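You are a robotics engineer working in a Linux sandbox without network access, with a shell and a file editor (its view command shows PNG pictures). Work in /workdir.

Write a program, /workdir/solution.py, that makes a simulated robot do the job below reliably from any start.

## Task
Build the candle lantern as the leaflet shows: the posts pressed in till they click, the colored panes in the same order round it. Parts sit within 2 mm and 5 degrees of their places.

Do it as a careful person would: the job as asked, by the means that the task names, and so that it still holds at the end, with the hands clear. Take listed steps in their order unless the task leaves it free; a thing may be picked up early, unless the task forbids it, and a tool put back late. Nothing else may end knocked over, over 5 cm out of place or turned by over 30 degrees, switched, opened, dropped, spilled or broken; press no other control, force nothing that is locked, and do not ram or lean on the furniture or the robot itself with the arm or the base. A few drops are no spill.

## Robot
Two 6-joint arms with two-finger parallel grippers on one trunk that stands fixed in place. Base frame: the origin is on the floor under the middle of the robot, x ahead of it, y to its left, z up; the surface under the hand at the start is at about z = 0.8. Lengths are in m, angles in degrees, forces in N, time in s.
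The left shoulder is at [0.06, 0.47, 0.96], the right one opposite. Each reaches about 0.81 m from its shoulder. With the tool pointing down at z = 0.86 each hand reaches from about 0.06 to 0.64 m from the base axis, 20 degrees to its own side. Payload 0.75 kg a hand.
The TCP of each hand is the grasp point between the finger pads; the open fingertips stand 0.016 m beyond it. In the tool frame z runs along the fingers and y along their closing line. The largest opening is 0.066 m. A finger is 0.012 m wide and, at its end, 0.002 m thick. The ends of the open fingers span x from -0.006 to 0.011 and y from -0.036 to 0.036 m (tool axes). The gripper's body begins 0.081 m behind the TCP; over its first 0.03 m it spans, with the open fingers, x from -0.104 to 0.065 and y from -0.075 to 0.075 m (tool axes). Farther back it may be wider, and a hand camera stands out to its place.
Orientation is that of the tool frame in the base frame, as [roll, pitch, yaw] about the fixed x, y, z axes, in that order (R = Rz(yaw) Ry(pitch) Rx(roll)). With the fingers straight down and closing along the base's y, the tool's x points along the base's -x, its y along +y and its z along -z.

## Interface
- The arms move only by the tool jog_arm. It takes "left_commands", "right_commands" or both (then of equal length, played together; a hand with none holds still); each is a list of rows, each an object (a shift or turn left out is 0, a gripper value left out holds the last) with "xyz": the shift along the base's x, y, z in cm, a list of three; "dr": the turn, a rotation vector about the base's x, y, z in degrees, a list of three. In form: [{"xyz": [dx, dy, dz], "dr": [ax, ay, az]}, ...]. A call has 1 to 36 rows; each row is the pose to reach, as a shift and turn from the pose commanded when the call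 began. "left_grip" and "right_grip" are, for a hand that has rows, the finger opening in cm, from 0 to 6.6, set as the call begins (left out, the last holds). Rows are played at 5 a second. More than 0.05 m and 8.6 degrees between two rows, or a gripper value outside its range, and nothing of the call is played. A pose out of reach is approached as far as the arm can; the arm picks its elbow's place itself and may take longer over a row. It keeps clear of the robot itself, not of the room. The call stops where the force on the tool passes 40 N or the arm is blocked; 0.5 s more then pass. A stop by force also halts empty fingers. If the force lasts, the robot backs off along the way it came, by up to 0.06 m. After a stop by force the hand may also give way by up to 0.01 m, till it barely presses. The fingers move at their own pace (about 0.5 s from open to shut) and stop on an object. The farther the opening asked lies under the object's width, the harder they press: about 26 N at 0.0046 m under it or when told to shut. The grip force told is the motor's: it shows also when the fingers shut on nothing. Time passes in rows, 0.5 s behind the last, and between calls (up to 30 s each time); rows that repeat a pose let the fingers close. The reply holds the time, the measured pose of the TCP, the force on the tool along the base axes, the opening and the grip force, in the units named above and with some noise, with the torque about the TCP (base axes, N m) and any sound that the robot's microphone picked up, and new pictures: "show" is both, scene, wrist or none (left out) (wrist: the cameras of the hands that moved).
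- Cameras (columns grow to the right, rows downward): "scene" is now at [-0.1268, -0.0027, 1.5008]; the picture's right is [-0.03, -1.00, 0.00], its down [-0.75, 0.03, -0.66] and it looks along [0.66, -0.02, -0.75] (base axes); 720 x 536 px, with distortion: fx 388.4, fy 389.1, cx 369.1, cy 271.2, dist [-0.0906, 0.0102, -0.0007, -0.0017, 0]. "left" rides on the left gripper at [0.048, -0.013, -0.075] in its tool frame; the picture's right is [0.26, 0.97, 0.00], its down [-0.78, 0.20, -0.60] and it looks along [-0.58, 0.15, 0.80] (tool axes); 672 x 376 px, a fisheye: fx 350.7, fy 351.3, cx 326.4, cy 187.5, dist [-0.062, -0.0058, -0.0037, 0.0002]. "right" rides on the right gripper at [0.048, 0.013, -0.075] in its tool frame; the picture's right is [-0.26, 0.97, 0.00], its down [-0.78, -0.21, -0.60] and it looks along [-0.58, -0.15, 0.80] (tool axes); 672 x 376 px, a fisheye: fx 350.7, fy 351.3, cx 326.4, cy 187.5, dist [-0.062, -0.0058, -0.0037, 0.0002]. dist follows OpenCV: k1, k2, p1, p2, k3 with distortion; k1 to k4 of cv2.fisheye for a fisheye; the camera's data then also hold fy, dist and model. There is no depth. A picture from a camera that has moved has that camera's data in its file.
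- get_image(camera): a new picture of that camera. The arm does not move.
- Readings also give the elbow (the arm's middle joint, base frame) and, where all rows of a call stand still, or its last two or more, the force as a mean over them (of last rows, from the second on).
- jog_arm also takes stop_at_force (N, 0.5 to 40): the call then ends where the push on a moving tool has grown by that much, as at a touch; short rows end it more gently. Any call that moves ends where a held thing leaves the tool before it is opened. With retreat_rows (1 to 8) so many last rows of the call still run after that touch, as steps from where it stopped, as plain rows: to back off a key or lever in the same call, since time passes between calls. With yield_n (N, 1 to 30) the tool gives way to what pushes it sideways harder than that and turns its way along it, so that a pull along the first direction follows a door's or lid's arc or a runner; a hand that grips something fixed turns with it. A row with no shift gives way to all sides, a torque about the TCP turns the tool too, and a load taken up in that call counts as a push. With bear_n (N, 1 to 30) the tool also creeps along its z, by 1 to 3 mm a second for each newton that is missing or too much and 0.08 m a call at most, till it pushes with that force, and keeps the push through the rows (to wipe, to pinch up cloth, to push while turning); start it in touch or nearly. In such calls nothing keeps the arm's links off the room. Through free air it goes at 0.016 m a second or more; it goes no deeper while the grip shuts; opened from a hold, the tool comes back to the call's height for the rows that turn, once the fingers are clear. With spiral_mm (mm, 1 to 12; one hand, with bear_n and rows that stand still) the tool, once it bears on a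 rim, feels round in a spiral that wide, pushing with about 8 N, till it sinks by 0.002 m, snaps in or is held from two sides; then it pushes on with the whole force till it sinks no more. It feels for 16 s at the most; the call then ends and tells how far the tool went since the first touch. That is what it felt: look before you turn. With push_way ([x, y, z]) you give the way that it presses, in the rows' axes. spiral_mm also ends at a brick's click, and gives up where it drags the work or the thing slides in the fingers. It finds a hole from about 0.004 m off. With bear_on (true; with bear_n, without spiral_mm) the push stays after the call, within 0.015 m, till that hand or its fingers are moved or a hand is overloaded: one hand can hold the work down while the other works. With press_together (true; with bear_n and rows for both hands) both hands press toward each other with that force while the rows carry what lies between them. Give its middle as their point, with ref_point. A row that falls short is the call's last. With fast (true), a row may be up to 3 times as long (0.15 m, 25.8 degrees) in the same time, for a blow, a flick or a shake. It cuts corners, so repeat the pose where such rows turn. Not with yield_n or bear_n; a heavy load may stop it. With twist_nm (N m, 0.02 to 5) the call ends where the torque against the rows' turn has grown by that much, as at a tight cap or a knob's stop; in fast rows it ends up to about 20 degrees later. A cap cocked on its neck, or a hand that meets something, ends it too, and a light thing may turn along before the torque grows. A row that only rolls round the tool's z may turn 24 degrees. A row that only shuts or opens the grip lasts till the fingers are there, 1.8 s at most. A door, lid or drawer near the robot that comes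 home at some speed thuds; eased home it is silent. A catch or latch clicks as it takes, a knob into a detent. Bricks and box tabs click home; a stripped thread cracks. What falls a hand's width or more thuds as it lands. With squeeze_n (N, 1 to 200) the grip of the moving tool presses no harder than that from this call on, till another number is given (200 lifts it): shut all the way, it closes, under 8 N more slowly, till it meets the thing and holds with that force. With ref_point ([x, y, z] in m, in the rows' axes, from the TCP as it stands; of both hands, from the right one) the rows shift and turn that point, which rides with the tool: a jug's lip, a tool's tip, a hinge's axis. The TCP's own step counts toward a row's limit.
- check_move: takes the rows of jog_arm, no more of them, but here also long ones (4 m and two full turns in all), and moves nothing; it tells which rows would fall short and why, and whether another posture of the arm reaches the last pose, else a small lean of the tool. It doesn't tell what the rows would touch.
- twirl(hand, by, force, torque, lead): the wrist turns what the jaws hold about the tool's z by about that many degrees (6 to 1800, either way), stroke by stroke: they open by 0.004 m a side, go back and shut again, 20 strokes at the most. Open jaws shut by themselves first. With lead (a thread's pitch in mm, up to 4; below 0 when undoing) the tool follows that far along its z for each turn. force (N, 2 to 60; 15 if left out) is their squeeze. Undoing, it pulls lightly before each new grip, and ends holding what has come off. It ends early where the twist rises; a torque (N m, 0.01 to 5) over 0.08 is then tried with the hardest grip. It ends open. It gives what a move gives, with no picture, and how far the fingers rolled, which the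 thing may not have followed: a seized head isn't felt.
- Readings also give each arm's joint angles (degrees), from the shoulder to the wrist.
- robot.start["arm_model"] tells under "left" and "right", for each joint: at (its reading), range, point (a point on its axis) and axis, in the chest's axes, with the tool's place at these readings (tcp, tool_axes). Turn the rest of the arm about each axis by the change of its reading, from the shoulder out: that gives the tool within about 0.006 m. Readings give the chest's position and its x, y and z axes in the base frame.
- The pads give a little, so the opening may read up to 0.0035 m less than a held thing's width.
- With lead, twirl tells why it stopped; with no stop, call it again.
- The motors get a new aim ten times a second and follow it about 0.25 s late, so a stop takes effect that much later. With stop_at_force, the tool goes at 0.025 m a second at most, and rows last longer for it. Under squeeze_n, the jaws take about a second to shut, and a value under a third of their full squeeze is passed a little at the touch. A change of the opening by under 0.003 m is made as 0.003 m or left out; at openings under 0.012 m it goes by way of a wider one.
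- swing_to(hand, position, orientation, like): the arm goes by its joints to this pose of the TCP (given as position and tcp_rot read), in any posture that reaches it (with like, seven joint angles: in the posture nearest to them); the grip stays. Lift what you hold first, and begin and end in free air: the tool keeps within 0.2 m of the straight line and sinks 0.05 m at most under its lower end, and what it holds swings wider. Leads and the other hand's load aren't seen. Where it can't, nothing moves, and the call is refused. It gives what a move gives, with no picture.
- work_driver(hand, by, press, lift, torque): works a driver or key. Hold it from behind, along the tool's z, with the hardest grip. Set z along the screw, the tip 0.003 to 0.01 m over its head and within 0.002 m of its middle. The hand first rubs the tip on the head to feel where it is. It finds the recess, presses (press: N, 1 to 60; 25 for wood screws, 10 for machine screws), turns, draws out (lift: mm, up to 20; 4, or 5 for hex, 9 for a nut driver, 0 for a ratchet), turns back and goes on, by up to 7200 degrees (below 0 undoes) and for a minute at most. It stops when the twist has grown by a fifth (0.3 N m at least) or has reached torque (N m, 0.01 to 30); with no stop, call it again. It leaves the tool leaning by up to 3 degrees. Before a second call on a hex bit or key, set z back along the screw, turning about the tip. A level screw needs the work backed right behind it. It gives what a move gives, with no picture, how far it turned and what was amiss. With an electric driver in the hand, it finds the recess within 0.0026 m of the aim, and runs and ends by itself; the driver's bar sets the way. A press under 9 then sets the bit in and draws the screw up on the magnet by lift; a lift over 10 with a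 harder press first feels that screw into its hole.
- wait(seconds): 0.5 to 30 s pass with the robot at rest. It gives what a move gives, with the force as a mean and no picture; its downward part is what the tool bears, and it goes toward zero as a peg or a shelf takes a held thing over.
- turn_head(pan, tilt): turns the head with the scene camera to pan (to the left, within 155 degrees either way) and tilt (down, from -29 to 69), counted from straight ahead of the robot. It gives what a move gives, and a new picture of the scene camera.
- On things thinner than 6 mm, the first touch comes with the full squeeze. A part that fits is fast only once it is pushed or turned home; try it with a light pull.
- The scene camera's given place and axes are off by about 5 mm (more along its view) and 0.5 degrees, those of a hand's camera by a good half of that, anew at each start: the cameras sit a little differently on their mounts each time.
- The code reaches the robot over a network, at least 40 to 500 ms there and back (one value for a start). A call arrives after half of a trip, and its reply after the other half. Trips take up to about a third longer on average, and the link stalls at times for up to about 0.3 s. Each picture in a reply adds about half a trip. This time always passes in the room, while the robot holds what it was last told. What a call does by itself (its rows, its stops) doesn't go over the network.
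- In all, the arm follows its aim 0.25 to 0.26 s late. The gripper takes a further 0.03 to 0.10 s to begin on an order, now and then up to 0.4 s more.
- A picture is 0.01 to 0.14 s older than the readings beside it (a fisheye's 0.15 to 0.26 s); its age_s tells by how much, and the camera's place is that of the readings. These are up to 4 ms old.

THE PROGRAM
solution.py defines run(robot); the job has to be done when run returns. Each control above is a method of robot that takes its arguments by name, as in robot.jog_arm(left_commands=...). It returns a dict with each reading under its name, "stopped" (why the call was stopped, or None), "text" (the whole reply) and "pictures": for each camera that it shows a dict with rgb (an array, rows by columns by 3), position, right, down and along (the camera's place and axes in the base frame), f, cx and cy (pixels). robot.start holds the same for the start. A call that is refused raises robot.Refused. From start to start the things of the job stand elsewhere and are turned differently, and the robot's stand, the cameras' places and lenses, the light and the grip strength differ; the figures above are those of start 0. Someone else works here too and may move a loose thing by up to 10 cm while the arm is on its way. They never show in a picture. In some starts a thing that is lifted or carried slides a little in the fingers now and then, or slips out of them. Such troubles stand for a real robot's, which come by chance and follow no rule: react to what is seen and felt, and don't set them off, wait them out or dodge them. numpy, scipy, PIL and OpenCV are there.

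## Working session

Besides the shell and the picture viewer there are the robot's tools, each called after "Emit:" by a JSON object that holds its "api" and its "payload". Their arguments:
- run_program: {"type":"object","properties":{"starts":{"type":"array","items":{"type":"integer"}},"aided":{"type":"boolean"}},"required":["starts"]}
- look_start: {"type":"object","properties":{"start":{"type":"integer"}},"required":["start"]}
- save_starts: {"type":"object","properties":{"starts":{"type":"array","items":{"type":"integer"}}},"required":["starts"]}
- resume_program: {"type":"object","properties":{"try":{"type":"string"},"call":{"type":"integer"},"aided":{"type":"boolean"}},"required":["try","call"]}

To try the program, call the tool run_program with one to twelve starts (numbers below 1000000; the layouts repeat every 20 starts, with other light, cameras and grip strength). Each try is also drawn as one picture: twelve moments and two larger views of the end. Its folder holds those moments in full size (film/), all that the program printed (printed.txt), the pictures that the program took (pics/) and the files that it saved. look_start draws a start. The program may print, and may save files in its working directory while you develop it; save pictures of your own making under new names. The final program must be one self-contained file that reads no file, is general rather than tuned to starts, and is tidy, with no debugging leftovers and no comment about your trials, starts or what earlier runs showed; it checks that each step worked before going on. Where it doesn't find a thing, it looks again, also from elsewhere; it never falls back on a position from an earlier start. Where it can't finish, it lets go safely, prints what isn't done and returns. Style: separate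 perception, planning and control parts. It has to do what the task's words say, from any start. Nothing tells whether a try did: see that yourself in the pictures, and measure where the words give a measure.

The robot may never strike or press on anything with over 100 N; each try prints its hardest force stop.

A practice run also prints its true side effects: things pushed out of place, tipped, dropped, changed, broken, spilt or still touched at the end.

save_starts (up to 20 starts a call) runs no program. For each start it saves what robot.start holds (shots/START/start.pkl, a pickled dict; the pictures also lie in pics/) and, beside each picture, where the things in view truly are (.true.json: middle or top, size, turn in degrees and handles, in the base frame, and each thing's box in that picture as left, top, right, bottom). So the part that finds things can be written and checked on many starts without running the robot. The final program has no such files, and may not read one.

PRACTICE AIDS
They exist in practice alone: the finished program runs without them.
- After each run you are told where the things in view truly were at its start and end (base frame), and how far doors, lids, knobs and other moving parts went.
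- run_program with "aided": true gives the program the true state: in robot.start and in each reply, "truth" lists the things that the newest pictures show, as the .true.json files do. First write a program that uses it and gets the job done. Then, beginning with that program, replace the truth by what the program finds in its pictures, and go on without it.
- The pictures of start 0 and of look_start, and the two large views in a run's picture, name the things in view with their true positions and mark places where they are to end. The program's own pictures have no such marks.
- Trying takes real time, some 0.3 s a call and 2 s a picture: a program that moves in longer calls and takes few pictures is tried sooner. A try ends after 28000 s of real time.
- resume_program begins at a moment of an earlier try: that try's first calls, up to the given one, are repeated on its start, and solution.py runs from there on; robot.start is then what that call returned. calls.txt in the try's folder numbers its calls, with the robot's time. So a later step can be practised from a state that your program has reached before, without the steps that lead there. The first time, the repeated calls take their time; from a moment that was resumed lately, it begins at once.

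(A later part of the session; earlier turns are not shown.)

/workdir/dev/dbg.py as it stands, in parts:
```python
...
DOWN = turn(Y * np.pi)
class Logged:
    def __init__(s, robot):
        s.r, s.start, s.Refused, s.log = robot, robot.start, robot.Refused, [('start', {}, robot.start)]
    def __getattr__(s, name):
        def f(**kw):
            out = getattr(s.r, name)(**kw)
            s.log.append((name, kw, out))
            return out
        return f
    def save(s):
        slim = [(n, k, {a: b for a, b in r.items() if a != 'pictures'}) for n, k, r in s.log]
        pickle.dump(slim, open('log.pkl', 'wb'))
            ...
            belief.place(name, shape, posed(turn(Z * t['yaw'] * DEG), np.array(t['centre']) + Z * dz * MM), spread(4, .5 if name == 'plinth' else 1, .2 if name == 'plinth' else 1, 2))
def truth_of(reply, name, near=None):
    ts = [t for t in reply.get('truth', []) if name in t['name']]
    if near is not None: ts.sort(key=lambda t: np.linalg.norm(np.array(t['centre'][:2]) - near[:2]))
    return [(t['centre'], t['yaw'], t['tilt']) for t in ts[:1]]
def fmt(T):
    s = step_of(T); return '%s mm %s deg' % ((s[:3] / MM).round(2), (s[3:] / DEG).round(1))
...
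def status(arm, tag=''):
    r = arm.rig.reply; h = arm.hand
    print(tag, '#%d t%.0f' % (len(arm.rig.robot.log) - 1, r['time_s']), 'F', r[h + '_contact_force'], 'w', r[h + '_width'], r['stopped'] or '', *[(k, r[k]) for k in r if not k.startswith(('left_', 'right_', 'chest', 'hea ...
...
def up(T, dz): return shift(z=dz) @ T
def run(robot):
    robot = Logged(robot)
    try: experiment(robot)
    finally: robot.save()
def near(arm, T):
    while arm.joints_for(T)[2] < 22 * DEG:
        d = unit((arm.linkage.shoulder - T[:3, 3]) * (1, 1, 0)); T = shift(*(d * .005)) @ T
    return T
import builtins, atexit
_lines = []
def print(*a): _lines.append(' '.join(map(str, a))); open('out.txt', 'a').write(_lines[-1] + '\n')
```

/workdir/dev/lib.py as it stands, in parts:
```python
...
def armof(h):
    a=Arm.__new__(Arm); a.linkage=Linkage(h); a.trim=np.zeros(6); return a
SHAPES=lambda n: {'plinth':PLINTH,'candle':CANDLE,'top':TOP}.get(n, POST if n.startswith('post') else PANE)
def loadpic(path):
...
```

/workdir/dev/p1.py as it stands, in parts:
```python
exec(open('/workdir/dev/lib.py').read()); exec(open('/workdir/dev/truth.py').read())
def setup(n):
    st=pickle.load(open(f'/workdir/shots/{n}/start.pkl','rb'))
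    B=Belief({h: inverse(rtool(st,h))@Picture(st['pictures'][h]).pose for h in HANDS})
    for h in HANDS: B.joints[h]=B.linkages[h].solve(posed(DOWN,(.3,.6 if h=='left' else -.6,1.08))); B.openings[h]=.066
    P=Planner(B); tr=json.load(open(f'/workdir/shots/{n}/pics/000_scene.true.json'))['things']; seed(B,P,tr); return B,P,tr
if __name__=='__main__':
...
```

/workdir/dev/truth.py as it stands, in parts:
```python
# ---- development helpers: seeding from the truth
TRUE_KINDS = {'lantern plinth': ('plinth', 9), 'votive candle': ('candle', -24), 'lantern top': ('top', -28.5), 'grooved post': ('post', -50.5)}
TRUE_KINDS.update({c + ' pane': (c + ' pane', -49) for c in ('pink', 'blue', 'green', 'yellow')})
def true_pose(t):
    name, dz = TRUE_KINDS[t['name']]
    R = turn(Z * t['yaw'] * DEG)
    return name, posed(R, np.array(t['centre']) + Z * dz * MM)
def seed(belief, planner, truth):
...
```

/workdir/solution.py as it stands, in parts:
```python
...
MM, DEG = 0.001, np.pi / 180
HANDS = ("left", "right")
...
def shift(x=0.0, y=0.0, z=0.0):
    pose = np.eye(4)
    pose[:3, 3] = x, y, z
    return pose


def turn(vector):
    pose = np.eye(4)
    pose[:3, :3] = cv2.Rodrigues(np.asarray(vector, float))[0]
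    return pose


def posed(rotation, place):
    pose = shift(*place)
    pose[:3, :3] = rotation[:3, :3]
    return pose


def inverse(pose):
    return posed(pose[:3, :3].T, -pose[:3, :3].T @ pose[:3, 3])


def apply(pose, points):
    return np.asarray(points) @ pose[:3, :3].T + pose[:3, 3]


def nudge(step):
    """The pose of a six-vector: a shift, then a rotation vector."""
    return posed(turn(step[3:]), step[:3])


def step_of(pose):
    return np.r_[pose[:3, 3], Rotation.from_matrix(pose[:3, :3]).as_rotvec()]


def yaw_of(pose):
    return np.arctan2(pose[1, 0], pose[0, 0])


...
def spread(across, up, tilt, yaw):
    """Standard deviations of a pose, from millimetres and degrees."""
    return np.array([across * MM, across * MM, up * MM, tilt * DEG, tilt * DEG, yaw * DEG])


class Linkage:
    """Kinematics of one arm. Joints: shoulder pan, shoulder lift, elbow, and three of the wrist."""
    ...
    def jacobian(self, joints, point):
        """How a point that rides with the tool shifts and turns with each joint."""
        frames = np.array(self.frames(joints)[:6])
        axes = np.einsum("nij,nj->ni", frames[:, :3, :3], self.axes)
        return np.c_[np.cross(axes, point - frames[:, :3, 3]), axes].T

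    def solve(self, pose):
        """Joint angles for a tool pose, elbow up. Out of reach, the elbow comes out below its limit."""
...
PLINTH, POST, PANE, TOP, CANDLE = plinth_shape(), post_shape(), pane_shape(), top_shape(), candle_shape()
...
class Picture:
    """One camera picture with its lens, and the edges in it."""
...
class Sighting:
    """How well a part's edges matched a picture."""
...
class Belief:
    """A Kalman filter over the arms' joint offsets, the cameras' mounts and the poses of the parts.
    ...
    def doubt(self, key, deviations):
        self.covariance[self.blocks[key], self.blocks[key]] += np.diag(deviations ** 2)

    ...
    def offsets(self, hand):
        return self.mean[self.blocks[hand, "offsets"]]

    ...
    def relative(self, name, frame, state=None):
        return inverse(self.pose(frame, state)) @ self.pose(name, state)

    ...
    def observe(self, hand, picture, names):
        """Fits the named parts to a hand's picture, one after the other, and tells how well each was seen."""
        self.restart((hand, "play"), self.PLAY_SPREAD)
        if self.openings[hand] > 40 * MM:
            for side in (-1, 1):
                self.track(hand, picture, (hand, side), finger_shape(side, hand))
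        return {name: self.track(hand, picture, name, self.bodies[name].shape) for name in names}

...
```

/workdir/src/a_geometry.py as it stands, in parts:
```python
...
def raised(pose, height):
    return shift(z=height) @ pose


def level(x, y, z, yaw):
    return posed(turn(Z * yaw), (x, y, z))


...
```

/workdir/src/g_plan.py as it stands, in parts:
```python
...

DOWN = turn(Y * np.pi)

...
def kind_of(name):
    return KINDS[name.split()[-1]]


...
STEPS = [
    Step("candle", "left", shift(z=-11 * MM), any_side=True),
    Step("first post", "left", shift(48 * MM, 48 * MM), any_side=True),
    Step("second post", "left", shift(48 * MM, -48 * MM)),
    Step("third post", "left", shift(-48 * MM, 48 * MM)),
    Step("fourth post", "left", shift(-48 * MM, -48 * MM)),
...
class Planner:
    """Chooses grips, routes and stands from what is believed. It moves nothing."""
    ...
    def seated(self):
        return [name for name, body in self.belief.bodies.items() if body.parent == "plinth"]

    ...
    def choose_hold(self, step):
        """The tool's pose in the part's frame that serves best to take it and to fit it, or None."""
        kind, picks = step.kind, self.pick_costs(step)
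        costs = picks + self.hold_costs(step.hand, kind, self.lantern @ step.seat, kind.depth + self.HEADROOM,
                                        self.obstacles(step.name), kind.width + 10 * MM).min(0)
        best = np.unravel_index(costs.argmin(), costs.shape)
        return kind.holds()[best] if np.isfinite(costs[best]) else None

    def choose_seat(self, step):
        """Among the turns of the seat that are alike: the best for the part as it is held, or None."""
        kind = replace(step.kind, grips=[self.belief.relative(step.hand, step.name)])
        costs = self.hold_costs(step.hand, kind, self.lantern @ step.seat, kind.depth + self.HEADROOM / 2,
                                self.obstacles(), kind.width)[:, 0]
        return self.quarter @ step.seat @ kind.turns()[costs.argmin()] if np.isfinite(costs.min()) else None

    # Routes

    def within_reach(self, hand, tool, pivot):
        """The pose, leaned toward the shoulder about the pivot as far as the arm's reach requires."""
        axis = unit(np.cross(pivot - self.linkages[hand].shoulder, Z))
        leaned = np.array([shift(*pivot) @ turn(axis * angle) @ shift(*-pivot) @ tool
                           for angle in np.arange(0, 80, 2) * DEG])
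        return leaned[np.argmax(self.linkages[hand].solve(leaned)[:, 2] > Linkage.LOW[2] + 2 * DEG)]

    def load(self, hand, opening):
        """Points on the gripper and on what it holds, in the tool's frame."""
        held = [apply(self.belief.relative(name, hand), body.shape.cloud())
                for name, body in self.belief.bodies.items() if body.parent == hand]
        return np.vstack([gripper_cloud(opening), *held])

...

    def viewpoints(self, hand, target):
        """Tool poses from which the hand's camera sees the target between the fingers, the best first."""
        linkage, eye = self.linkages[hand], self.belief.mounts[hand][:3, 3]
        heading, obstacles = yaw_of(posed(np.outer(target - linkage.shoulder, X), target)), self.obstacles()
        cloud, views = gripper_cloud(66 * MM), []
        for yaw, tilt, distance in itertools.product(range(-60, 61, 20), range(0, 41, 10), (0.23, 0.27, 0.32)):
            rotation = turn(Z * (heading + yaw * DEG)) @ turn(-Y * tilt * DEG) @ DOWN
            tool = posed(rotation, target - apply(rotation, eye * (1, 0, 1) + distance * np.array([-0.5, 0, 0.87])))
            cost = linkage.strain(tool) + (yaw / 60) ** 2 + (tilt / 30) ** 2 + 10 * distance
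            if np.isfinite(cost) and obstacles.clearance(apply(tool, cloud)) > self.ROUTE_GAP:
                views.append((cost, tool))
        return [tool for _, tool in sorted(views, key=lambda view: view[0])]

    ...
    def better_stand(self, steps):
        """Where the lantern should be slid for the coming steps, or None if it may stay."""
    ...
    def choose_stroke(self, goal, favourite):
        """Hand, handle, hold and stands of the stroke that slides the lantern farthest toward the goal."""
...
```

```bash
cd /workdir && cat > src/m_arm.py <<'EOF'


# ======================================================================================
# Control: soft, sticky joints are brought to the poses that the belief asks for
# ======================================================================================

def read_pose(reply, hand):
    rotation = Rotation.from_euler("xyz", reply[f"{hand}_tcp_rot"], degrees=True).as_matrix()
    return posed(rotation, reply[f"{hand}_position"])


def between(start, end, share):
    step = step_of(end @ inverse(start))[3:]
    return posed(turn(step * share) @ start, start[:3, 3] + share * (end - start)[:3, 3])


def gap_between(first, second):
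    """Distance and angle between two poses."""
    step = step_of(inverse(first) @ second)
    return np.linalg.norm(step[:3]), np.linalg.norm(step[3:])


class Rig:
    """The link to the robot: every reply updates the readings that the belief builds on."""

    def __init__(self, robot):
        self.robot, self.reply, self.sounds = robot, robot.start, []
        self.belief = Belief({hand: inverse(read_pose(robot.start, hand)) @ Picture(robot.start["pictures"][hand]).pose
                              for hand in HANDS})
        self.take(robot.start)
        self.arms = {hand: Arm(self, hand) for hand in HANDS}

    def take(self, reply):
        if reply.get("heard"):
            self.sounds.append(str(reply["heard"]))
        for hand in HANDS:
            if f"{hand}_position" in reply:
                self.reply = reply
                self.belief.joints[hand] = self.belief.linkages[hand].solve(read_pose(reply, hand))
                self.belief.openings[hand] = reply[f"{hand}_width"]
        return reply

    def call(self, control, **arguments):
        return self.take(getattr(self.robot, control)(**arguments))

    def picture(self, camera):
        return Picture(self.call("get_image", camera=camera)["pictures"][camera])

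    def heard(self, sound):
        return any(sound in text for text in self.sounds)


class Arm:
    """One arm. A joint stops short of its command by its friction band and sags under gravity."""

    BAND = np.array([0.24, 0.70, 0.47, 0.18, 0.15, 0.35]) * DEG
    GIVE = np.array([0.11, 0.11, 0.11, 0.9, 0.7, 0.9]) * DEG
    MASSES = ((1.3, 1, (0.03, 0, 0.15)), (1.0, 2, (0, 0, 0.17)), (1.1, 5, (0, 0, 0.09)))
    ROW_SHIFT, ROW_TURN, ROWS = 0.036, 7 * DEG, 36

    def __init__(self, rig, hand):
        self.rig, self.hand, self.belief = rig, hand, rig.belief
        self.linkage = rig.belief.linkages[hand]
        self.aim = read_pose(rig.reply, hand)

    @property
    def joints(self):
        return self.belief.joints[self.hand]

    @property
    def command(self):
        return self.linkage.solve(self.aim)

    @property
    def tool(self):
        return self.belief.pose(self.hand)

    @property
    def opening(self):
        return self.belief.openings[self.hand]

    @property
    def force(self):
        return np.array(self.rig.reply[f"{self.hand}_contact_force"])

    def joints_for(self, pose):
        """The readings at which the tool is truly at this pose."""
        play = nudge(self.belief.mean[self.belief.blocks[self.hand, "play"]])
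        return self.linkage.solve(pose @ inverse(play)) - self.belief.offsets(self.hand)

    def resting(self, joints):
        """The command that holds these joint angles in the middle of the friction bands."""
        frames, torque = self.linkage.frames(joints), np.zeros(6)
        for mass, link, centre in self.MASSES:
            torque[:link + 1] -= 9.8 * mass * self.linkage.jacobian(joints, apply(frames[link], centre))[2, :link + 1]
        return joints - self.GIVE * torque

    def play(self, commands, grip=None, **options):
        """Plays joint commands as rows and keeps track of the commanded pose."""
        poses = []
        for command in commands:
            pose, last = self.linkage.tool(command), poses[-1] if poses else self.aim
            distance, angle = gap_between(last, pose)
            count = int(max(distance / 0.048, angle / (8.3 * DEG))) + 1
            poses += [between(last, pose, (k + 1) / count) for k in range(count)]
        if grip is not None:
            options[f"{self.hand}_grip"] = float(np.clip(grip * 100, 0, 6.6))
        for first in range(0, len(poses), self.ROWS):
            part = poses[first:first + self.ROWS]
            rows = [{"xyz": (100 * (pose - self.aim)[:3, 3]).tolist(),
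                     "dr": (step_of(pose @ inverse(self.aim))[3:] / DEG).tolist()} for pose in part]
            reply = self.rig.call("jog_arm", **{f"{self.hand}_commands": rows}, **options)
            self.aim = part[-1]
            if reply["stopped"]:
                self.aim = read_pose(reply, self.hand)
                break
        return reply

    def follow(self, route, dwell=2, **options):
        """Leads the joints along a route of readings, each command ahead by the friction band."""
        route = np.array([self.joints, *route])
        lead, commands = np.zeros(6), []
        for before, joints in zip(route, route[1:]):
            lead = np.clip(lead + 8 * (joints - before), -self.BAND, self.BAND)
            commands.append(self.resting(joints) + lead)
        return self.play(commands + commands[-1:] * dwell + [self.resting(route[-1])], **options)

    def move(self, *poses, stride=ROW_SHIFT, **options):
        """Moves the tool along straight lines through the poses."""
        stops, route = [self.tool, *poses], []
        for start, end in zip(stops, poses):
            distance, angle = gap_between(start, end)
            count = int(max(distance / stride, angle / self.ROW_TURN)) + 1
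            route += [self.joints_for(between(start, end, (k + 1) / count)) for k in range(count)]
        return self.follow(route, **options)

    def relax(self):
        return self.follow([self.joints], dwell=0)

    def press(self, point, force):
        """Commands a straight downward push at a point on the tool."""
        torque = -force * self.linkage.jacobian(self.joints, point)[2]
        end = self.resting(self.joints) + self.GIVE * torque + self.BAND * np.tanh(torque)
        return self.play([*np.linspace(self.command, end, 5)[1:], end, end])

    def grip(self, opening, **options):
        return self.play([self.command] * 4, grip=opening, **options)

    def anchor(self):
        """Gives the arm a command that is known exactly, by way of a swing to where it stands."""
        pose = self.linkage.tool(self.resting(self.joints))
        self.rig.call("swing_to", hand=self.hand, position=pose[:3, 3].tolist(),
                      orientation=Rotation.from_matrix(pose[:3, :3]).as_euler("xyz", degrees=True).tolist())
        self.aim = pose

    def look(self, *names):
        return self.belief.observe(self.hand, self.rig.picture(self.hand), names)


class Descent:
    """Brings a point on the tool down on a spot to within a fraction of a millimetre.

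    Shoulder, elbow and wrist pitch always arrive sliding the same way, so their lag repeats and is learnt.
    The other joints stick while those move; they are stepped, or for the pan crept, till they are right.
    """

    LIFTING = np.array([0, 1, 1, 0, 1, 0], bool)
    RUN_UP = np.array([0, 0.4, 1, 0, 1, 0]) * DEG
    LEAST_STEP = np.array([0.12, 0, 0, 0.7, 0, 0.22]) * DEG
    CREEP_LEAD, CREEP_GAIN = 0.27 * DEG, 4.5
    WEIGHTS = np.array([1, 1, 1, 0.05, 0.05, 0.05])

    def __init__(self, arm):
        self.arm, self.trim, self.landings = arm, np.zeros(6), 0
        self.goal = self.way = None

    def rates(self, point, twist, free):
        """Changes of the free joints that best give a shift of the point and a turn."""
        rates = np.zeros(6)
        slopes = self.arm.linkage.jacobian(self.arm.joints, point)[:, free]
        rates[free] = np.linalg.lstsq(slopes * self.WEIGHTS[:, None], twist * self.WEIGHTS, rcond=None)[0]
        return rates

    def aim(self, tool, point):
        """Finds the readings that put the point where this tool pose has it; joints nearly right stay."""
        joints = self.arm.joints
        self.way = self.rates(point, -np.eye(6)[2], self.LIFTING)
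        miss = self.arm.joints_for(tool) - joints
        twist = self.arm.linkage.jacobian(joints, point) @ miss
        free = np.ones(6, bool)
        for joint in (3, 5):
            free[joint] = abs(miss[joint]) > self.LEAST_STEP[joint]
            miss = self.rates(point, twist, free)
        self.goal = joints + miss

    def commands(self, heights, sense=1, run_up=0.0):
        """Commands for these heights over the spot, on the way down (sense 1) or up (sense -1)."""
        miss = self.goal - self.arm.joints
        lead = np.where(self.LIFTING, sense * np.tanh(self.way * 10 * MM / (0.1 * DEG)), np.sign(miss)) * self.arm.BAND
        if abs(miss[0]) < self.LEAST_STEP[0]:
            lead[0] = np.clip(self.CREEP_GAIN * miss[0], -self.CREEP_LEAD, self.CREEP_LEAD) - miss[0]
        extra = np.sign(self.way) * np.maximum(0, self.RUN_UP - np.abs(self.way) * 10 * MM)
        return [self.arm.resting(self.goal - height * self.way - share * extra) + lead + self.trim
                for height, share in zip(heights, np.broadcast_to(run_up, len(heights)))]

    def hover(self, height):
        """Backs off and comes down to this height over the spot."""
        shares = np.array([2 / 3, 1 / 3, 0, 0])
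        self.arm.play(self.commands([height + 10 * MM] * 2, -1, 1.0) + self.commands(height + 10 * MM * shares, 1, shares))

    def learn(self, height):
        """Takes the lag of the lifting joints from a hover at this height."""
        self.landings += 1
        self.trim += self.LIFTING * (self.goal - height * self.way - self.arm.joints) / (self.landings + 0.4)

    def sink(self, height, depth):
        return self.arm.play(self.commands([*np.linspace(height, -depth, 6)[1:], -depth]))
EOF
cat > src/p_job.py <<'EOF'


# ======================================================================================
# The job: each step is done, checked, and tried again where it went wrong
# ======================================================================================

class Mishap(Exception):
    """Something went wrong that another try may put right."""


class Builder:
    PARKS = {"left": posed(DOWN, (0.3, 0.6, 1.08)), "right": posed(DOWN, (0.3, -0.6, 1.08))}
    IN_HAND = np.array([1 * MM, 0.5 * MM, 1 * MM, 1.5 * DEG, 2 * DEG, 1.5 * DEG])
    SEARCH = np.array([(0, 0), (0, 0), (0, 0), (1, 0), (-1, 0), (0, 1), (0, -1), (0, 0),
                       (1, 1), (-1, -1), (1, -1), (-1, 1), (2, 0), (-2, 0), (0, 2), (0, -2)])

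    def __init__(self, robot):
        self.rig = Rig(robot)
        self.belief, self.arms = self.rig.belief, self.rig.arms
        self.planner = Planner(self.belief)

    # Getting about

    def travel(self, hand, goal, opening=None):
        """Goes to a tool pose over whatever is in the way, once the other arm has made room."""
        for other in set(HANDS) - {hand}:
            self.park(other)
        arm = self.arms[hand]
        arm.move(*self.planner.route(hand, goal, max(arm.opening, opening or 0)), grip=opening)

    def park(self, hand):
        arm = self.arms[hand]
        if gap_between(arm.tool, self.PARKS[hand])[0] > 0.06:
            arm.move(*self.planner.route(hand, self.PARKS[hand], arm.opening))

    def lantern_parts(self):
        return ["plinth"] + [name for name in self.planner.seated() if name.endswith("post")]

    def inspect_lantern(self, hand, views=1):
        """Looks at the lantern with an empty hand."""
        target = self.belief.pose("plinth")[:3, 3] + Z * 40 * MM * (len(self.lantern_parts()) > 1)
        tried = []
        for tool in self.planner.viewpoints(hand, target):
            if all(gap_between(tool, other)[1] > 35 * DEG for other in tried):
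                tried.append(tool)
                self.travel(hand, tool, 66 * MM)
                views -= bool(self.arms[hand].look(*self.lantern_parts())["plinth"])
                if views == 0:
                    return
                if len(tried) == 4:
                    break
        raise Mishap("the lantern is not where it was")

    # Taking hold

    def reach_for(self, hand, name, hold, company):
        """Puts the open fingers round a part, guided by the hand's camera."""
        arm, kind = self.arms[hand], kind_of(name)

        def tool(back, aside=0.0):
            pose = self.belief.pose(name) @ hold
            return self.planner.within_reach(hand, pose @ shift(aside, 0, -back), pose[:3, 3])

        self.travel(hand, tool(85 * MM, 15 * MM), max(kind.opening, 50 * MM))
        if not arm.look(*company)[name]:
            raise Mishap(f"the {name} is not where it was")
        arm.move(tool(45 * MM), grip=kind.opening)
        arm.look(*company)
        arm.move(tool(0), stride=12 * MM)
        note('reach', name, fmt(inverse(hold) @ self.belief.relative(hand, name)))

    def take(self, step):
        arm, kind, name = self.arms[step.hand], step.kind, step.name
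        hold = self.planner.choose_hold(step)
        if hold is None:
            raise Mishap(f"the {name} is out of reach")
        note('hold', name, fmt(hold @ DOWN))
        self.reach_for(step.hand, name, hold, [name] + self.planner.neighbours(name))
        arm.grip(0)
        status(arm, 'gripped')
        self.belief.place(name, kind.shape, arm.tool @ self.planner.as_gripped(step.hand, name, hold), self.IN_HAND, step.hand)
        arm.move(raised(arm.tool, kind.lift), stride=6 * MM)
        self.check_held(step)
        note('held', fmt(hold @ self.belief.relative(name, step.hand)))

    def check_held(self, step, *others):
        arm = self.arms[step.hand]
        seen = arm.look(step.name, *others)
        if arm.opening < step.kind.width - 5 * MM or not seen[step.name]:
            raise Mishap(f"the {step.name} is not in the hand")
        return seen

    # Fitting

    def tool_for(self, step, seat, height, offset=(0, 0)):
        """The tool's pose with the held part this far over its seat."""
        return self.belief.pose("plinth") @ seat @ shift(*offset, height) @ self.belief.relative(step.hand, step.name)

    def foot(self, step):
        return apply(self.belief.pose(step.name), Z * step.kind.foot)

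    def foot_ends(self, step, seat):
        """Where the ends of the part's foot are, from their places on the rim."""
        ends = np.array([(-step.kind.half, 0, step.kind.foot), (step.kind.half, 0, step.kind.foot)])
        return apply(inverse(seat) @ self.belief.relative(step.name, "plinth"), ends) - ends - Z * step.kind.depth

    def enter(self, step, seat):
        """Lines the part up over its place and dips it, till it goes in."""
        arm, kind, descent = self.arms[step.hand], step.kind, Descent(self.arms[step.hand])
        for offset in self.SEARCH * kind.play:
            for _ in range(6):
                height = 3 * MM if descent.landings else 6 * MM
                descent.aim(self.tool_for(step, seat, kind.depth, offset), self.foot(step))
                descent.hover(height)
                self.check_held(step, *self.lantern_parts())
                descent.learn(height)
                descent.aim(self.tool_for(step, seat, kind.depth, offset), self.foot(step))
                slopes = arm.linkage.jacobian(arm.joints, self.foot(step)) @ (~descent.LIFTING * (descent.goal - arm.joints))
                miss = np.linalg.norm(slopes[:2]) + kind.half * abs(slopes[5])
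                note('  hover', (self.foot_ends(step, seat) / MM).round(2).tolist(), 'side %.2f' % (miss / MM), 'dq', ((descent.goal - height * descent.way - arm.joints) / DEG).round(2))
                if descent.landings > 1 and miss < 0.7 * kind.play:
                    break
            free = arm.force[2]
            descent.sink(height, 7 * MM)
            note('  SINK', offset / MM, (self.foot_ends(step, seat) / MM).round(2).tolist(), 'F', arm.force, 'free', free)
            if arm.force[2] - free < 6 and self.foot_ends(step, seat)[:, 2].max() < -3.5 * MM:
                self.check_held(step, *self.lantern_parts())
                note('  seen', (self.foot_ends(step, seat) / MM).round(2).tolist())
                if self.foot_ends(step, seat)[:, 2].max() < -3 * MM:
                    return
            self.belief.doubt("plinth", spread(0.7, 0, 0, 0.5))
        raise Mishap(f"the {step.name} does not go in")

    def click(self, step):
        """Presses a post ever harder till it clicks."""
        arm = self.arms[step.hand]
        for force in (12, 20, 28, 36, 44, 52):
            if self.rig.heard("snap"):
                break
            arm.press(self.foot(step), force)
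            status(arm, '  press %d' % force)
        arm.relax()
        return self.rig.heard("snap")

    def fit(self, step):
        arm, kind, name = self.arms[step.hand], step.kind, step.name
        seat = self.planner.choose_seat(step)
        if seat is None:
            raise Mishap(f"the {name}'s place is out of reach")
        above = self.tool_for(step, seat, kind.depth + 22 * MM)
        self.travel(step.hand, self.planner.within_reach(step.hand, above, apply(above, self.belief.relative(name, step.hand)[:3, 3])))
        if not self.check_held(step, *self.lantern_parts())["plinth"]:
            note('plinth not seen')
        self.rig.sounds.clear()
        self.enter(step, seat)
        arm.move(self.tool_for(step, seat, 0), stride=max(2 * MM, kind.depth / 12))
        status(arm, 'lowered'); note((self.foot_ends(step, seat) / MM).round(2).tolist())
        if name.endswith("post") and not self.click(step):
            note('NO CLICK')
        arm.grip(kind.opening)
        self.belief.place(name, kind.shape, self.belief.pose("plinth") @ seat, spread(1, 1.5, 1, 2), "plinth")
        self.belief.doubt("plinth", spread(1.5, 0, 0, 1))
        arm.move(self.planner.within_reach(step.hand, arm.tool @ shift(z=-70 * MM), arm.tool[:3, 3]), stride=15 * MM)
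        seen = arm.look(*dict.fromkeys([*self.lantern_parts(), name]))
        note('RESULT', name, seen[name], fmt(inverse(seat) @ self.belief.relative(name, "plinth")), true_offset(self, name, seat))
        self.belief.place(name, kind.shape, self.belief.pose("plinth") @ seat, spread(0.1, 0.1, 0.1, 0.3), "plinth")

    # Sliding the lantern

    def slide(self, goal, favourite):
        for _ in range(5):
            distance, angle = gap_between(self.planner.lantern, goal)
            stroke = self.planner.choose_stroke(goal, favourite) if distance > 6 * MM or angle > 4 * DEG else None
            if stroke is None:
                return
            hand, name, hold, stands = stroke
            note('stroke', hand, name, fmt(hold @ DOWN), fmt(stands[0]), fmt(stands[-1]))
            arm = self.arms[hand]
            self.reach_for(hand, name, hold, list(dict.fromkeys([*self.lantern_parts(), name])))
            arm.grip(0)
            held = inverse(self.planner.lantern) @ arm.tool
            arm.move(*(stands[1:] @ held))
            status(arm, 'slid')
            pose = arm.tool @ inverse(held) @ inverse(self.planner.quarter)
            self.belief.place("plinth", PLINTH, level(*pose[:2, 3], self.belief.pose("plinth")[2, 3], yaw_of(pose)), spread(4, 1, 0.2, 4))
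            arm.grip(kind_of(name).opening)
            arm.move(self.planner.within_reach(hand, arm.tool @ shift(z=-70 * MM), arm.tool[:3, 3]), stride=15 * MM)
            self.inspect_lantern(hand)
            note('slid to', fmt(self.planner.lantern), 'goal', fmt(goal))

    def build(self):
        for arm in self.arms.values():
            arm.anchor()
        self.survey()
        hand = None
        for index, step in enumerate(STEPS):
            note('=====', step.name)
            if step.hand != hand:
                hand = step.hand
                self.inspect_lantern(hand, 2)
            for _ in range(3):
                goal = self.planner.better_stand([later for later in STEPS[index:] if later.hand == hand])
                if goal is None:
                    break
                self.slide(goal, hand)
            self.take(step)
            self.fit(step)
        for hand in HANDS:
            self.park(hand)
EOF
python3 - <<'EOF'
s=open('/workdir/src/g_plan.py').read()
s=s.replace('''    # Routes

''','''    def as_gripped(self, hand, name, hold):
        """A part's pose in the tool's frame once the pads have squared and centred it."""
        step = step_of(self.belief.relative(name, hand) @ hold)
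        return nudge(step * (1, 0, 1, 0, 1, 0)) @ inverse(hold)

    def neighbours(self, name):
        """The loose parts nearest to a part; they help to tell it from its like."""
        place = self.belief.pose(name)[:3, 3]
        gaps = {other: np.linalg.norm(self.belief.pose(other)[:3, 3] - place)
                for other, body in self.belief.bodies.items() if other != name and body.parent is None}
        return [other for other in sorted(gaps, key=gaps.get)[:2] if gaps[other] < 0.12]

    # Routes

''')
open('/workdir/src/g_plan.py','w').write(s)
d=open('/workdir/dev/dbg.py').read()
a=d.index("DOWN = turn"); b=d.index("class Logged")
d=d[:a]+d[b:]
a=d.index("KINDS = {"); b=d.index("def truth_of")
d=d[:a]+d[b:]
a=d.index("def viewpoint"); b=d.index("def run(robot)")
d=d[:a]+d[b:]
a=d.index("def near"); 
d=d[:a]+'''import builtins
def print(*a): open('out.txt', 'a').write(' '.join(map(str, a)) + '\\n')
note = print
def true_offset(builder, name, seat):
    r = builder.rig.robot.log[-1][2]; tr = r.get('truth') or []
    pl = [true_pose(t)[1] for t in tr if t['name'] == 'lantern plinth']
    P = builder.belief.pose('plinth') @ seat
    ts = [t for t in tr if t['name'] in TRUE_KINDS and name.endswith(true_pose(t)[0])]
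    if not ts: return 'no truth'
    t = min(ts, key=lambda t: np.linalg.norm(true_pose(t)[1][:3, 3] - P[:3, 3]))
    return 'true', t['centre'], t['yaw'], t['tilt'], ('rel', (apply(inverse(pl[0]), true_pose(t)[1][:3, 3]) / MM).round(1).tolist()) if pl else ''
'''
open('/workdir/dev/dbg.py','w').write(d)
l=open('/workdir/dev/lib.py').read()
l=l.replace("SHAPES=lambda n: {'plinth':PLINTH,'candle':CANDLE,'top':TOP}.get(n, POST if n.startswith('post') else PANE)","SHAPES=lambda n: kind_of(n).shape").replace("; a.trim=np.zeros(6)","")
open('/workdir/dev/lib.py','w').write(l)
EOF
cat > dev/mk.sh <<'EOF'
#!/bin/bash
cd /workdir; cat src/[a-y]_*.py dev/truth.py dev/dbg.py "$@" > solution.py; python3 -m py_compile solution.py && echo built
EOF
cat > dev/y1.py <<'EOF'
def experiment(robot):
    b = Builder(robot)
    def survey():
        seed(b.belief, b.planner, robot.start['truth'])
    b.survey = survey
    try: b.build()
    except Exception:
        import traceback; print(traceback.format_exc())
    print('END', b.rig.reply['time_s'])
EOF
dev/mk.sh dev/y1.py; sed -n 1,200p dev/dbg.py | head -60 | cut -c1-150 | grep -n "def \|class "
```

```text
built
6:class Logged:
7:    def __init__(s, robot):
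9:    def __getattr__(s, name):
10:        def f(**kw):
15:    def save(s):
18:def truth_of(reply, name, near=None):
22:def fmt(T):
24:def overlay(belief, hand, picture, names, tag):
31:def dbg_look(self, *names):
40:def status(arm, tag=''):
43:def run(robot):
48:def print(*a): open('out.txt', 'a').write(' '.join(map(str, a)) + '\n')
50:def true_offset(builder, name, seat):
```

```bash
cd /workdir && cat > dev/mock.py <<'EOF'
import sys,os,pickle,json
os.makedirs('/workdir/tmp/mock',exist_ok=True); os.chdir('/workdir/tmp/mock')
exec(open('/workdir/solution.py').read())
class Mock:
    class Refused(Exception): pass
    def __init__(s,n):
        s.start=pickle.load(open(f'/workdir/shots/{n}/start.pkl','rb')); s.start['truth']=json.load(open(f'/workdir/shots/{n}/pics/000_scene.true.json'))['things']
        s.aim={h:read_pose(s.start,h) for h in HANDS}; s.w={h:.066 for h in HANDS}; s.t=0; s.q={h:Linkage(h).solve(s.aim[h]) for h in HANDS}; s.pics=0
    def reply(s):
        r={'time_s':s.t,'stopped':None,'heard':'snap','truth':[]}
        for h in HANDS:
            T=Linkage(h).tool(s.q[h]); r[h+'_position']=T[:3,3]; r[h+'_tcp_rot']=Rotation.from_matrix(T[:3,:3]).as_euler('xyz',degrees=True); r[h+'_width']=max(s.w[h],.036 if s.w[h]==0 else 0); r[h+'_contact_force']=[0,0,0]
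        return r
    def settle(s,h):
        a=Arm.__new__(Arm); a.linkage=Linkage(h); c=a.linkage.solve(s.aim[h]); c=2*c-a.resting(c)
        if np.any(c<Linkage.LOW-3*DEG) or np.any(c>Linkage.HIGH+3*DEG): print('LIMIT',h,c/DEG)
        s.q[h]=s.q[h]+.05*(c-s.q[h]); s.q[h]=np.clip(s.q[h],c-Arm.BAND,c+Arm.BAND)
    def swing_to(s,hand,position,orientation):
        s.aim[hand]=posed(Rotation.from_euler('xyz',orientation,degrees=True).as_matrix(),position); s.settle(hand); s.t+=1; return s.reply()
    def jog_arm(s,**k):
        for h in HANDS:
            if h+'_commands' in k:
                a=s.aim[h]; assert 1<=len(k[h+'_commands'])<=36
                for c in k[h+'_commands']:
                    n=posed(turn(np.array(c['dr'])*DEG)@a,a[:3,3]+np.array(c['xyz'])/100); d,g=gap_between(s.aim[h],n); assert d<.05 and g<8.6*DEG; s.aim[h]=n; s.settle(h); s.t+=.2
                if h+'_grip' in k: s.w[h]=k[h+'_grip']/100
        s.t+=.7; return s.reply()
def look(self,*names): self.rig.robot.r.t+=1; self.rig.robot.r.pics+=1; return {n:Sighting(100,1) for n in names}
Arm.look=look
for n in map(int,sys.argv[1:]):
    if os.path.exists('out.txt'): os.remove('out.txt')
    m=Mock(n); t0=time.process_time(); run(m); o=open('out.txt').read(); builtins.print(n,'cpu %.0f'%(time.process_time()-t0),'pics',m.pics,'limits',o.count('LIMIT'),o[o.find('Traceback'):] if 'Traceback' in o else o.splitlines()[-1])
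EOF
python3 dev/mock.py 0; head -50 tmp/mock/out.txt
```

```text
0 cpu 9 pics 87 limits 0 END 526.9999999999885
===== candle
hold candle [-2.51 -1.45 40.78] mm [ -19.6   -5.3 -148.9] deg
reach candle [0.45 0.31 0.49] mm [-0.   0.1 -0. ] deg
gripped #9 t31 F [0, 0, 0] w 0.036  ('heard', 'snap')
held [-0.28 -0.16  0.49] mm [-0.   0.1  0. ] deg
  hover [[-0.16, -0.08, 5.53], [-0.16, -0.08, 5.53]] side 0.01 dq [-0.   -0.12  0.13  0.   -0.1   0.  ]
  hover [[-0.08, 0.01, 2.87], [-0.08, 0.01, 2.87]] side 0.00 dq [ 0.   -0.01  0.    0.   -0.01  0.  ]
  SINK [0. 0.] [[0.13, 0.16, -7.06], [0.13, 0.16, -7.06]] F [0 0 0] free 0
  seen [[0.13, 0.16, -7.06], [0.13, 0.16, -7.06]]
lowered #16 t57 F [0, 0, 0] w 0.036  ('heard', 'snap')
[[-0.0, 0.42, -11.84], [-0.0, 0.42, -11.84]]
RESULT candle Sighting(points=100, match=1) [ 0.  0. -0.] mm [0. 0. 0.] deg no truth
===== first post
hold first post [ 3.  0. 62.] mm [ 0. -0.  0.] deg
reach first post [ 0.33 -0.17  0.72] mm [0.1 0.1 0. ] deg
gripped #22 t73 F [0, 0, 0] w 0.036  ('heard', 'snap')
held [ 0.34 -0.    0.59] mm [ 0.  -0.1  0. ] deg
  hover [[-0.1, 0.04, 5.54], [-0.1, 0.06, 5.54]] side 0.10 dq [-0.01 -0.08  0.05  0.   -0.02  0.  ]
  hover [[0.03, 0.02, 2.88], [0.03, 0.04, 2.87]] side 0.02 dq [ 0.   -0.01 -0.    0.   -0.    0.  ]
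  SINK [0. 0.] [[0.09, 0.11, -7.04], [0.09, 0.14, -7.06]] F [0 0 0] free 0
  seen [[0.09, 0.11, -7.04], [0.09, 0.14, -7.06]]
lowered #28 t95 F [0, 0, 0] w 0.036  ('heard', 'snap')
[[0.18, 0.43, -10.76], [0.18, 0.42, -10.75]]
RESULT first post Sighting(points=100, match=1) [0. 0. 0.] mm [0. 0. 0.] deg no truth
===== second post
hold second post [ 3.  0. 62.] mm [ 0. -0.  0.] deg
reach second post [ 0.29 -0.22  0.68] mm [0.1 0.1 0. ] deg
gripped #36 t118 F [0, 0, 0] w 0.036  ('heard', 'snap')
held [0.29 0.   0.55] mm [ 0. -0.  0.] deg
  hover [[-0.38, -0.45, 7.55], [-0.38, -0.43, 7.52]] side 0.08 dq [-0.01  0.08  0.14  0.   -0.08  0.  ]
  hover [[0.17, 0.24, 1.64], [0.17, 0.26, 1.64]] side 0.01 dq [ 0.   -0.15  0.02  0.   -0.01  0.  ]
  SINK [0. 0.] [[0.2, 0.32, -7.99], [0.2, 0.34, -7.99]] F [0 0 0] free 0
  seen [[0.2, 0.32, -7.99], [0.2, 0.34, -7.99]]
lowered #42 t140 F [0, 0, 0] w 0.036  ('heard', 'snap')
[[0.03, 0.34, -10.41], [0.03, 0.33, -10.4]]
RESULT second post Sighting(points=100, match=1) [0. 0. 0.] mm [0. 0. 0.] deg no truth
===== third post
hold third post [ 3.  0. 62.] mm [ 0. -0.  0.] deg
reach third post [ 0.25 -0.27  0.65] mm [0.1 0.  0. ] deg
gripped #50 t162 F [0, 0, 0] w 0.036  ('heard', 'snap')
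held [ 0.24 -0.    0.53] mm [ 0. -0. -0.] deg
  hover [[-0.28, 0.15, 5.66], [-0.28, 0.17, 5.65]] side 0.30 dq [-0.03 -0.09  0.1   0.   -0.06  0.  ]
  hover [[0.07, -0.01, 2.79], [0.07, 0.02, 2.79]] side 0.06 dq [ 0.01 -0.02  0.    0.   -0.01  0.  ]
  SINK [0. 0.] [[0.11, 0.12, -7.11], [0.11, 0.14, -7.12]] F [0 0 0] free 0
  seen [[0.11, 0.12, -7.11], [0.11, 0.14, -7.12]]
lowered #57 t187 F [0, 0, 0] w 0.036  ('heard', 'snap')
[[0.2, 0.39, -10.84], [0.2, 0.38, -10.83]]
RESULT third post Sighting(points=100, match=1) [0. 0. 0.] mm [0. 0. 0.] deg no truth
===== fourth post
hold fourth post [ 2.72  0.   81.27] mm [  0. -25.   0.] deg
```

```bash
cd /workdir && python3 dev/mock.py 1 2 3 4 5 6 7 8 9 11 12 2>&1 | tail -30
```

```text
1 cpu 12 pics 96 limits 6 END 586.0999999999966
2 cpu 10 pics 87 limits 0 END 518.599999999987
3 cpu 10 pics 90 limits 0 END 548.9999999999914
4 cpu 10 pics 90 limits 0 END 524.399999999988
5 cpu 9 pics 87 limits 0 END 518.2999999999871
6 cpu 9 pics 87 limits 0 END 482.39999999998724
7 cpu 10 pics 87 limits 0 END 492.0999999999868
8 cpu 13 pics 90 limits 0 END 504.29999999998626
9 cpu 12 pics 87 limits 0 END 522.6999999999875
11 cpu 7 pics 84 limits 0 END 485.0999999999867
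12 cpu 12 pics 88 limits 0 END 509.099999999986
```

Emit:
{"api": "run_program", "payload": {"starts": [0,2,11], "aided": true}}

```text
start 0: the program ran to its end; ended at 635 s after 313 calls; force stops 0; side effects: none; picture: runs/018_start0/film.png
truly, at the start (base frame, m): lantern plinth middle [0.378, 0.016, 0.809], turned 165.0 degrees; votive candle middle [0.39, 0.34, 0.832], turned 149.0 degrees; blue pane middle [0.342, -0.324, 0.857], turned -91.0 degrees; pink pane middle [0.442, -0.325, 0.857], turned -91.0 degrees; yellow pane middle [0.292, -0.323, 0.857], turned -91.0 degrees; green pane middle [0.392, -0.325, 0.857], turned -91.0 degrees; lantern top middle [0.332, -0.189, 0.836], turned -172.0 degrees; grooved post middle [0.44, 0.415, 0.87], turned -92.0 degrees; grooved post middle [0.438, 0.345, 0.87], turned -92.0 degrees; grooved post middle [0.436, 0.275, 0.87], turned -92.0 degrees; grooved post middle [0.434, 0.205, 0.87], turned -92.0 degrees; post board middle [0.382, 0.311, 0.81], turned -92.0 degrees; self-inking stamp middle [0.55, 0.17, 0.835], turned -90.0 degrees; pane board middle [0.368, -0.259, 0.81], turned -91.0 degrees; open ink pad middle [0.555, 0.06, 0.807], turned -90.0 degrees; rubber stamp middle [0.55, 0.25, 0.834], turned -90.0 degrees
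truly, at the end (base frame, m): lantern plinth middle [0.339, -0.016, 0.809], turned 178.0 degrees; votive candle middle [0.34, -0.016, 0.831], turned 56.0 degrees; pink pane middle [0.291, -0.015, 0.867], turned 88.0 degrees; yellow pane middle [0.387, -0.018, 0.867], turned 88.0 degrees; green pane middle [0.337, -0.064, 0.867], turned 178.0 degrees; lantern top middle [0.338, -0.016, 0.947], turned 178.0 degrees; grooved post middle [0.389, 0.03, 0.869], turned 88.0 degrees; grooved post middle [0.385, -0.066, 0.869], turned -3.0 degrees; grooved post middle [0.293, 0.034, 0.869], turned 178.0 degrees; grooved post middle [0.289, -0.062, 0.869], turned 178.0 degrees; gift tag middle [0.58, 0.565, 0.8], turned -84.0 degrees; card blank middle [0.57, 0.705, 0.8], turned -94.0 degrees; gift tag middle [0.57, 0.485, 0.8], turned -95.0 degrees; post board middle [0.381, 0.311, 0.81], turned -91.0 degrees; paper creaser middle [0.574, 0.415, 0.803], turned -86.0 degrees; pane board middle [0.367, -0.259, 0.81], turned -91.0 degrees

start 2: the program ran to its end; ended at 24 s after 9 calls; force stops 0; side effects: none; picture: runs/018_start2/film.png
truly, at the start (base frame, m): lantern plinth middle [0.344, 0.0, 0.809], turned -109.0 degrees; votive candle middle [0.478, 0.086, 0.829], turned -142.0 degrees; blue pane middle [0.338, -0.388, 0.857], turned -95.0 degrees; pink pane middle [0.437, -0.396, 0.857], turned -95.0 degrees; yellow pane middle [0.288, -0.384, 0.857], turned -95.0 degrees; green pane middle [0.387, -0.392, 0.857], turned -95.0 degrees; lantern top middle [0.374, -0.243, 0.836], turned -95.0 degrees; grooved post middle [0.435, 0.365, 0.87], turned -90.0 degrees; grooved post middle [0.435, 0.295, 0.87], turned -90.0 degrees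; grooved post middle [0.435, 0.225, 0.87], turned -90.0 degrees; grooved post middle [0.435, 0.155, 0.87], turned -90.0 degrees; self-inking stamp middle [0.55, 0.12, 0.835], turned -90.0 degrees; open ink pad middle [0.555, 0.01, 0.807], turned -90.0 degrees; post board middle [0.38, 0.26, 0.81], turned -90.0 degrees; pane board middle [0.368, -0.325, 0.81], turned -95.0 degrees; rubber stamp middle [0.55, 0.2, 0.834], turned -90.0 degrees
truly, at the end (base frame, m): lantern plinth middle [0.344, 0.0, 0.809], turned -109.0 degrees; votive candle middle [0.478, 0.086, 0.829], turned -142.0 degrees; blue pane middle [0.338, -0.388, 0.857], turned -95.0 degrees; pink pane middle [0.437, -0.396, 0.857], turned -95.0 degrees; yellow pane middle [0.288, -0.384, 0.857], turned -95.0 degrees; green pane middle [0.387, -0.392, 0.857], turned -95.0 degrees; lantern top middle [0.374, -0.243, 0.836], turned -95.0 degrees; grooved post middle [0.435, 0.365, 0.87], turned -90.0 degrees; grooved post middle [0.435, 0.295, 0.87], turned -90.0 degrees; grooved post middle [0.435, 0.225, 0.87], turned -90.0 degrees; grooved post middle [0.435, 0.155, 0.87], turned -90.0 degrees; self-inking stamp middle [0.55, 0.12, 0.835], turned -90.0 degrees; rubber stamp middle [0.55, 0.2, 0.834], turned -90.0 degrees; open ink pad middle [0.555, 0.01, 0.807], turned -90.0 degrees; post board middle [0.38, 0.26, 0.81], turned -90.0 degrees; rubber stamp middle [0.55, 0.28, 0.834], turned -90.0 degrees

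start 11: the program ran to its end; ended at 310 s after 205 calls; force stops 0; side effects: lantern post3 is still touched; picture: runs/018_start11/film.png
truly, at the start (base frame, m): lantern plinth middle [0.355, -0.042, 0.809], turned -101.0 degrees; votive candle middle [0.314, 0.208, 0.832], turned 125.0 degrees; blue pane middle [0.353, -0.391, 0.857], turned -93.0 degrees; pink pane middle [0.452, -0.397, 0.857], turned -93.0 degrees; yellow pane middle [0.303, -0.388, 0.857], turned -93.0 degrees; green pane middle [0.403, -0.394, 0.857], turned -93.0 degrees; lantern top middle [0.306, -0.25, 0.836], turned 93.0 degrees; grooved post middle [0.435, 0.326, 0.87], turned -90.0 degrees; grooved post middle [0.435, 0.256, 0.87], turned -90.0 degrees; grooved post middle [0.435, 0.186, 0.87], turned -90.0 degrees; grooved post middle [0.434, 0.116, 0.87], turned -90.0 degrees; self-inking stamp middle [0.55, 0.12, 0.835], turned -90.0 degrees; post board middle [0.38, 0.222, 0.81], turned -90.0 degrees; pane board middle [0.381, -0.328, 0.81], turned -93.0 degrees; open ink pad middle [0.555, 0.01, 0.807], turned -90.0 degrees; rubber stamp middle [0.55, 0.2, 0.834], turned -90.0 degrees
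truly, at the end (base frame, m): lantern plinth middle [0.354, -0.041, 0.809], turned -102.0 degrees; votive candle middle [0.353, -0.04, 0.831], turned -101.0 degrees; blue pane middle [0.353, -0.391, 0.857], turned -93.0 degrees; pink pane middle [0.452, -0.397, 0.857], turned -93.0 degrees; yellow pane middle [0.303, -0.388, 0.857], turned -93.0 degrees; green pane middle [0.403, -0.394, 0.857], turned -93.0 degrees; lantern top middle [0.306, -0.25, 0.836], turned 93.0 degrees; grooved post middle [0.435, 0.256, 0.87], turned -90.0 degrees; grooved post middle [0.435, 0.186, 0.87], turned -90.0 degrees; grooved post middle [0.392, -0.097, 0.878], turned -103.0 degrees; open ink pad middle [0.555, 0.01, 0.807], turned -90.0 degrees; pane board middle [0.381, -0.328, 0.81], turned -93.0 degrees; self-inking stamp middle [0.55, 0.12, 0.835], turned -90.0 degrees; leaflet middle [0.608, -0.29, 0.933], turned -90.0 degrees; blunt pencil middle [0.647, 0.02, 0.803], turned 0.0 degrees; blunt pencil middle [0.665, 0.02, 0.803], turned 0.0 degrees
```

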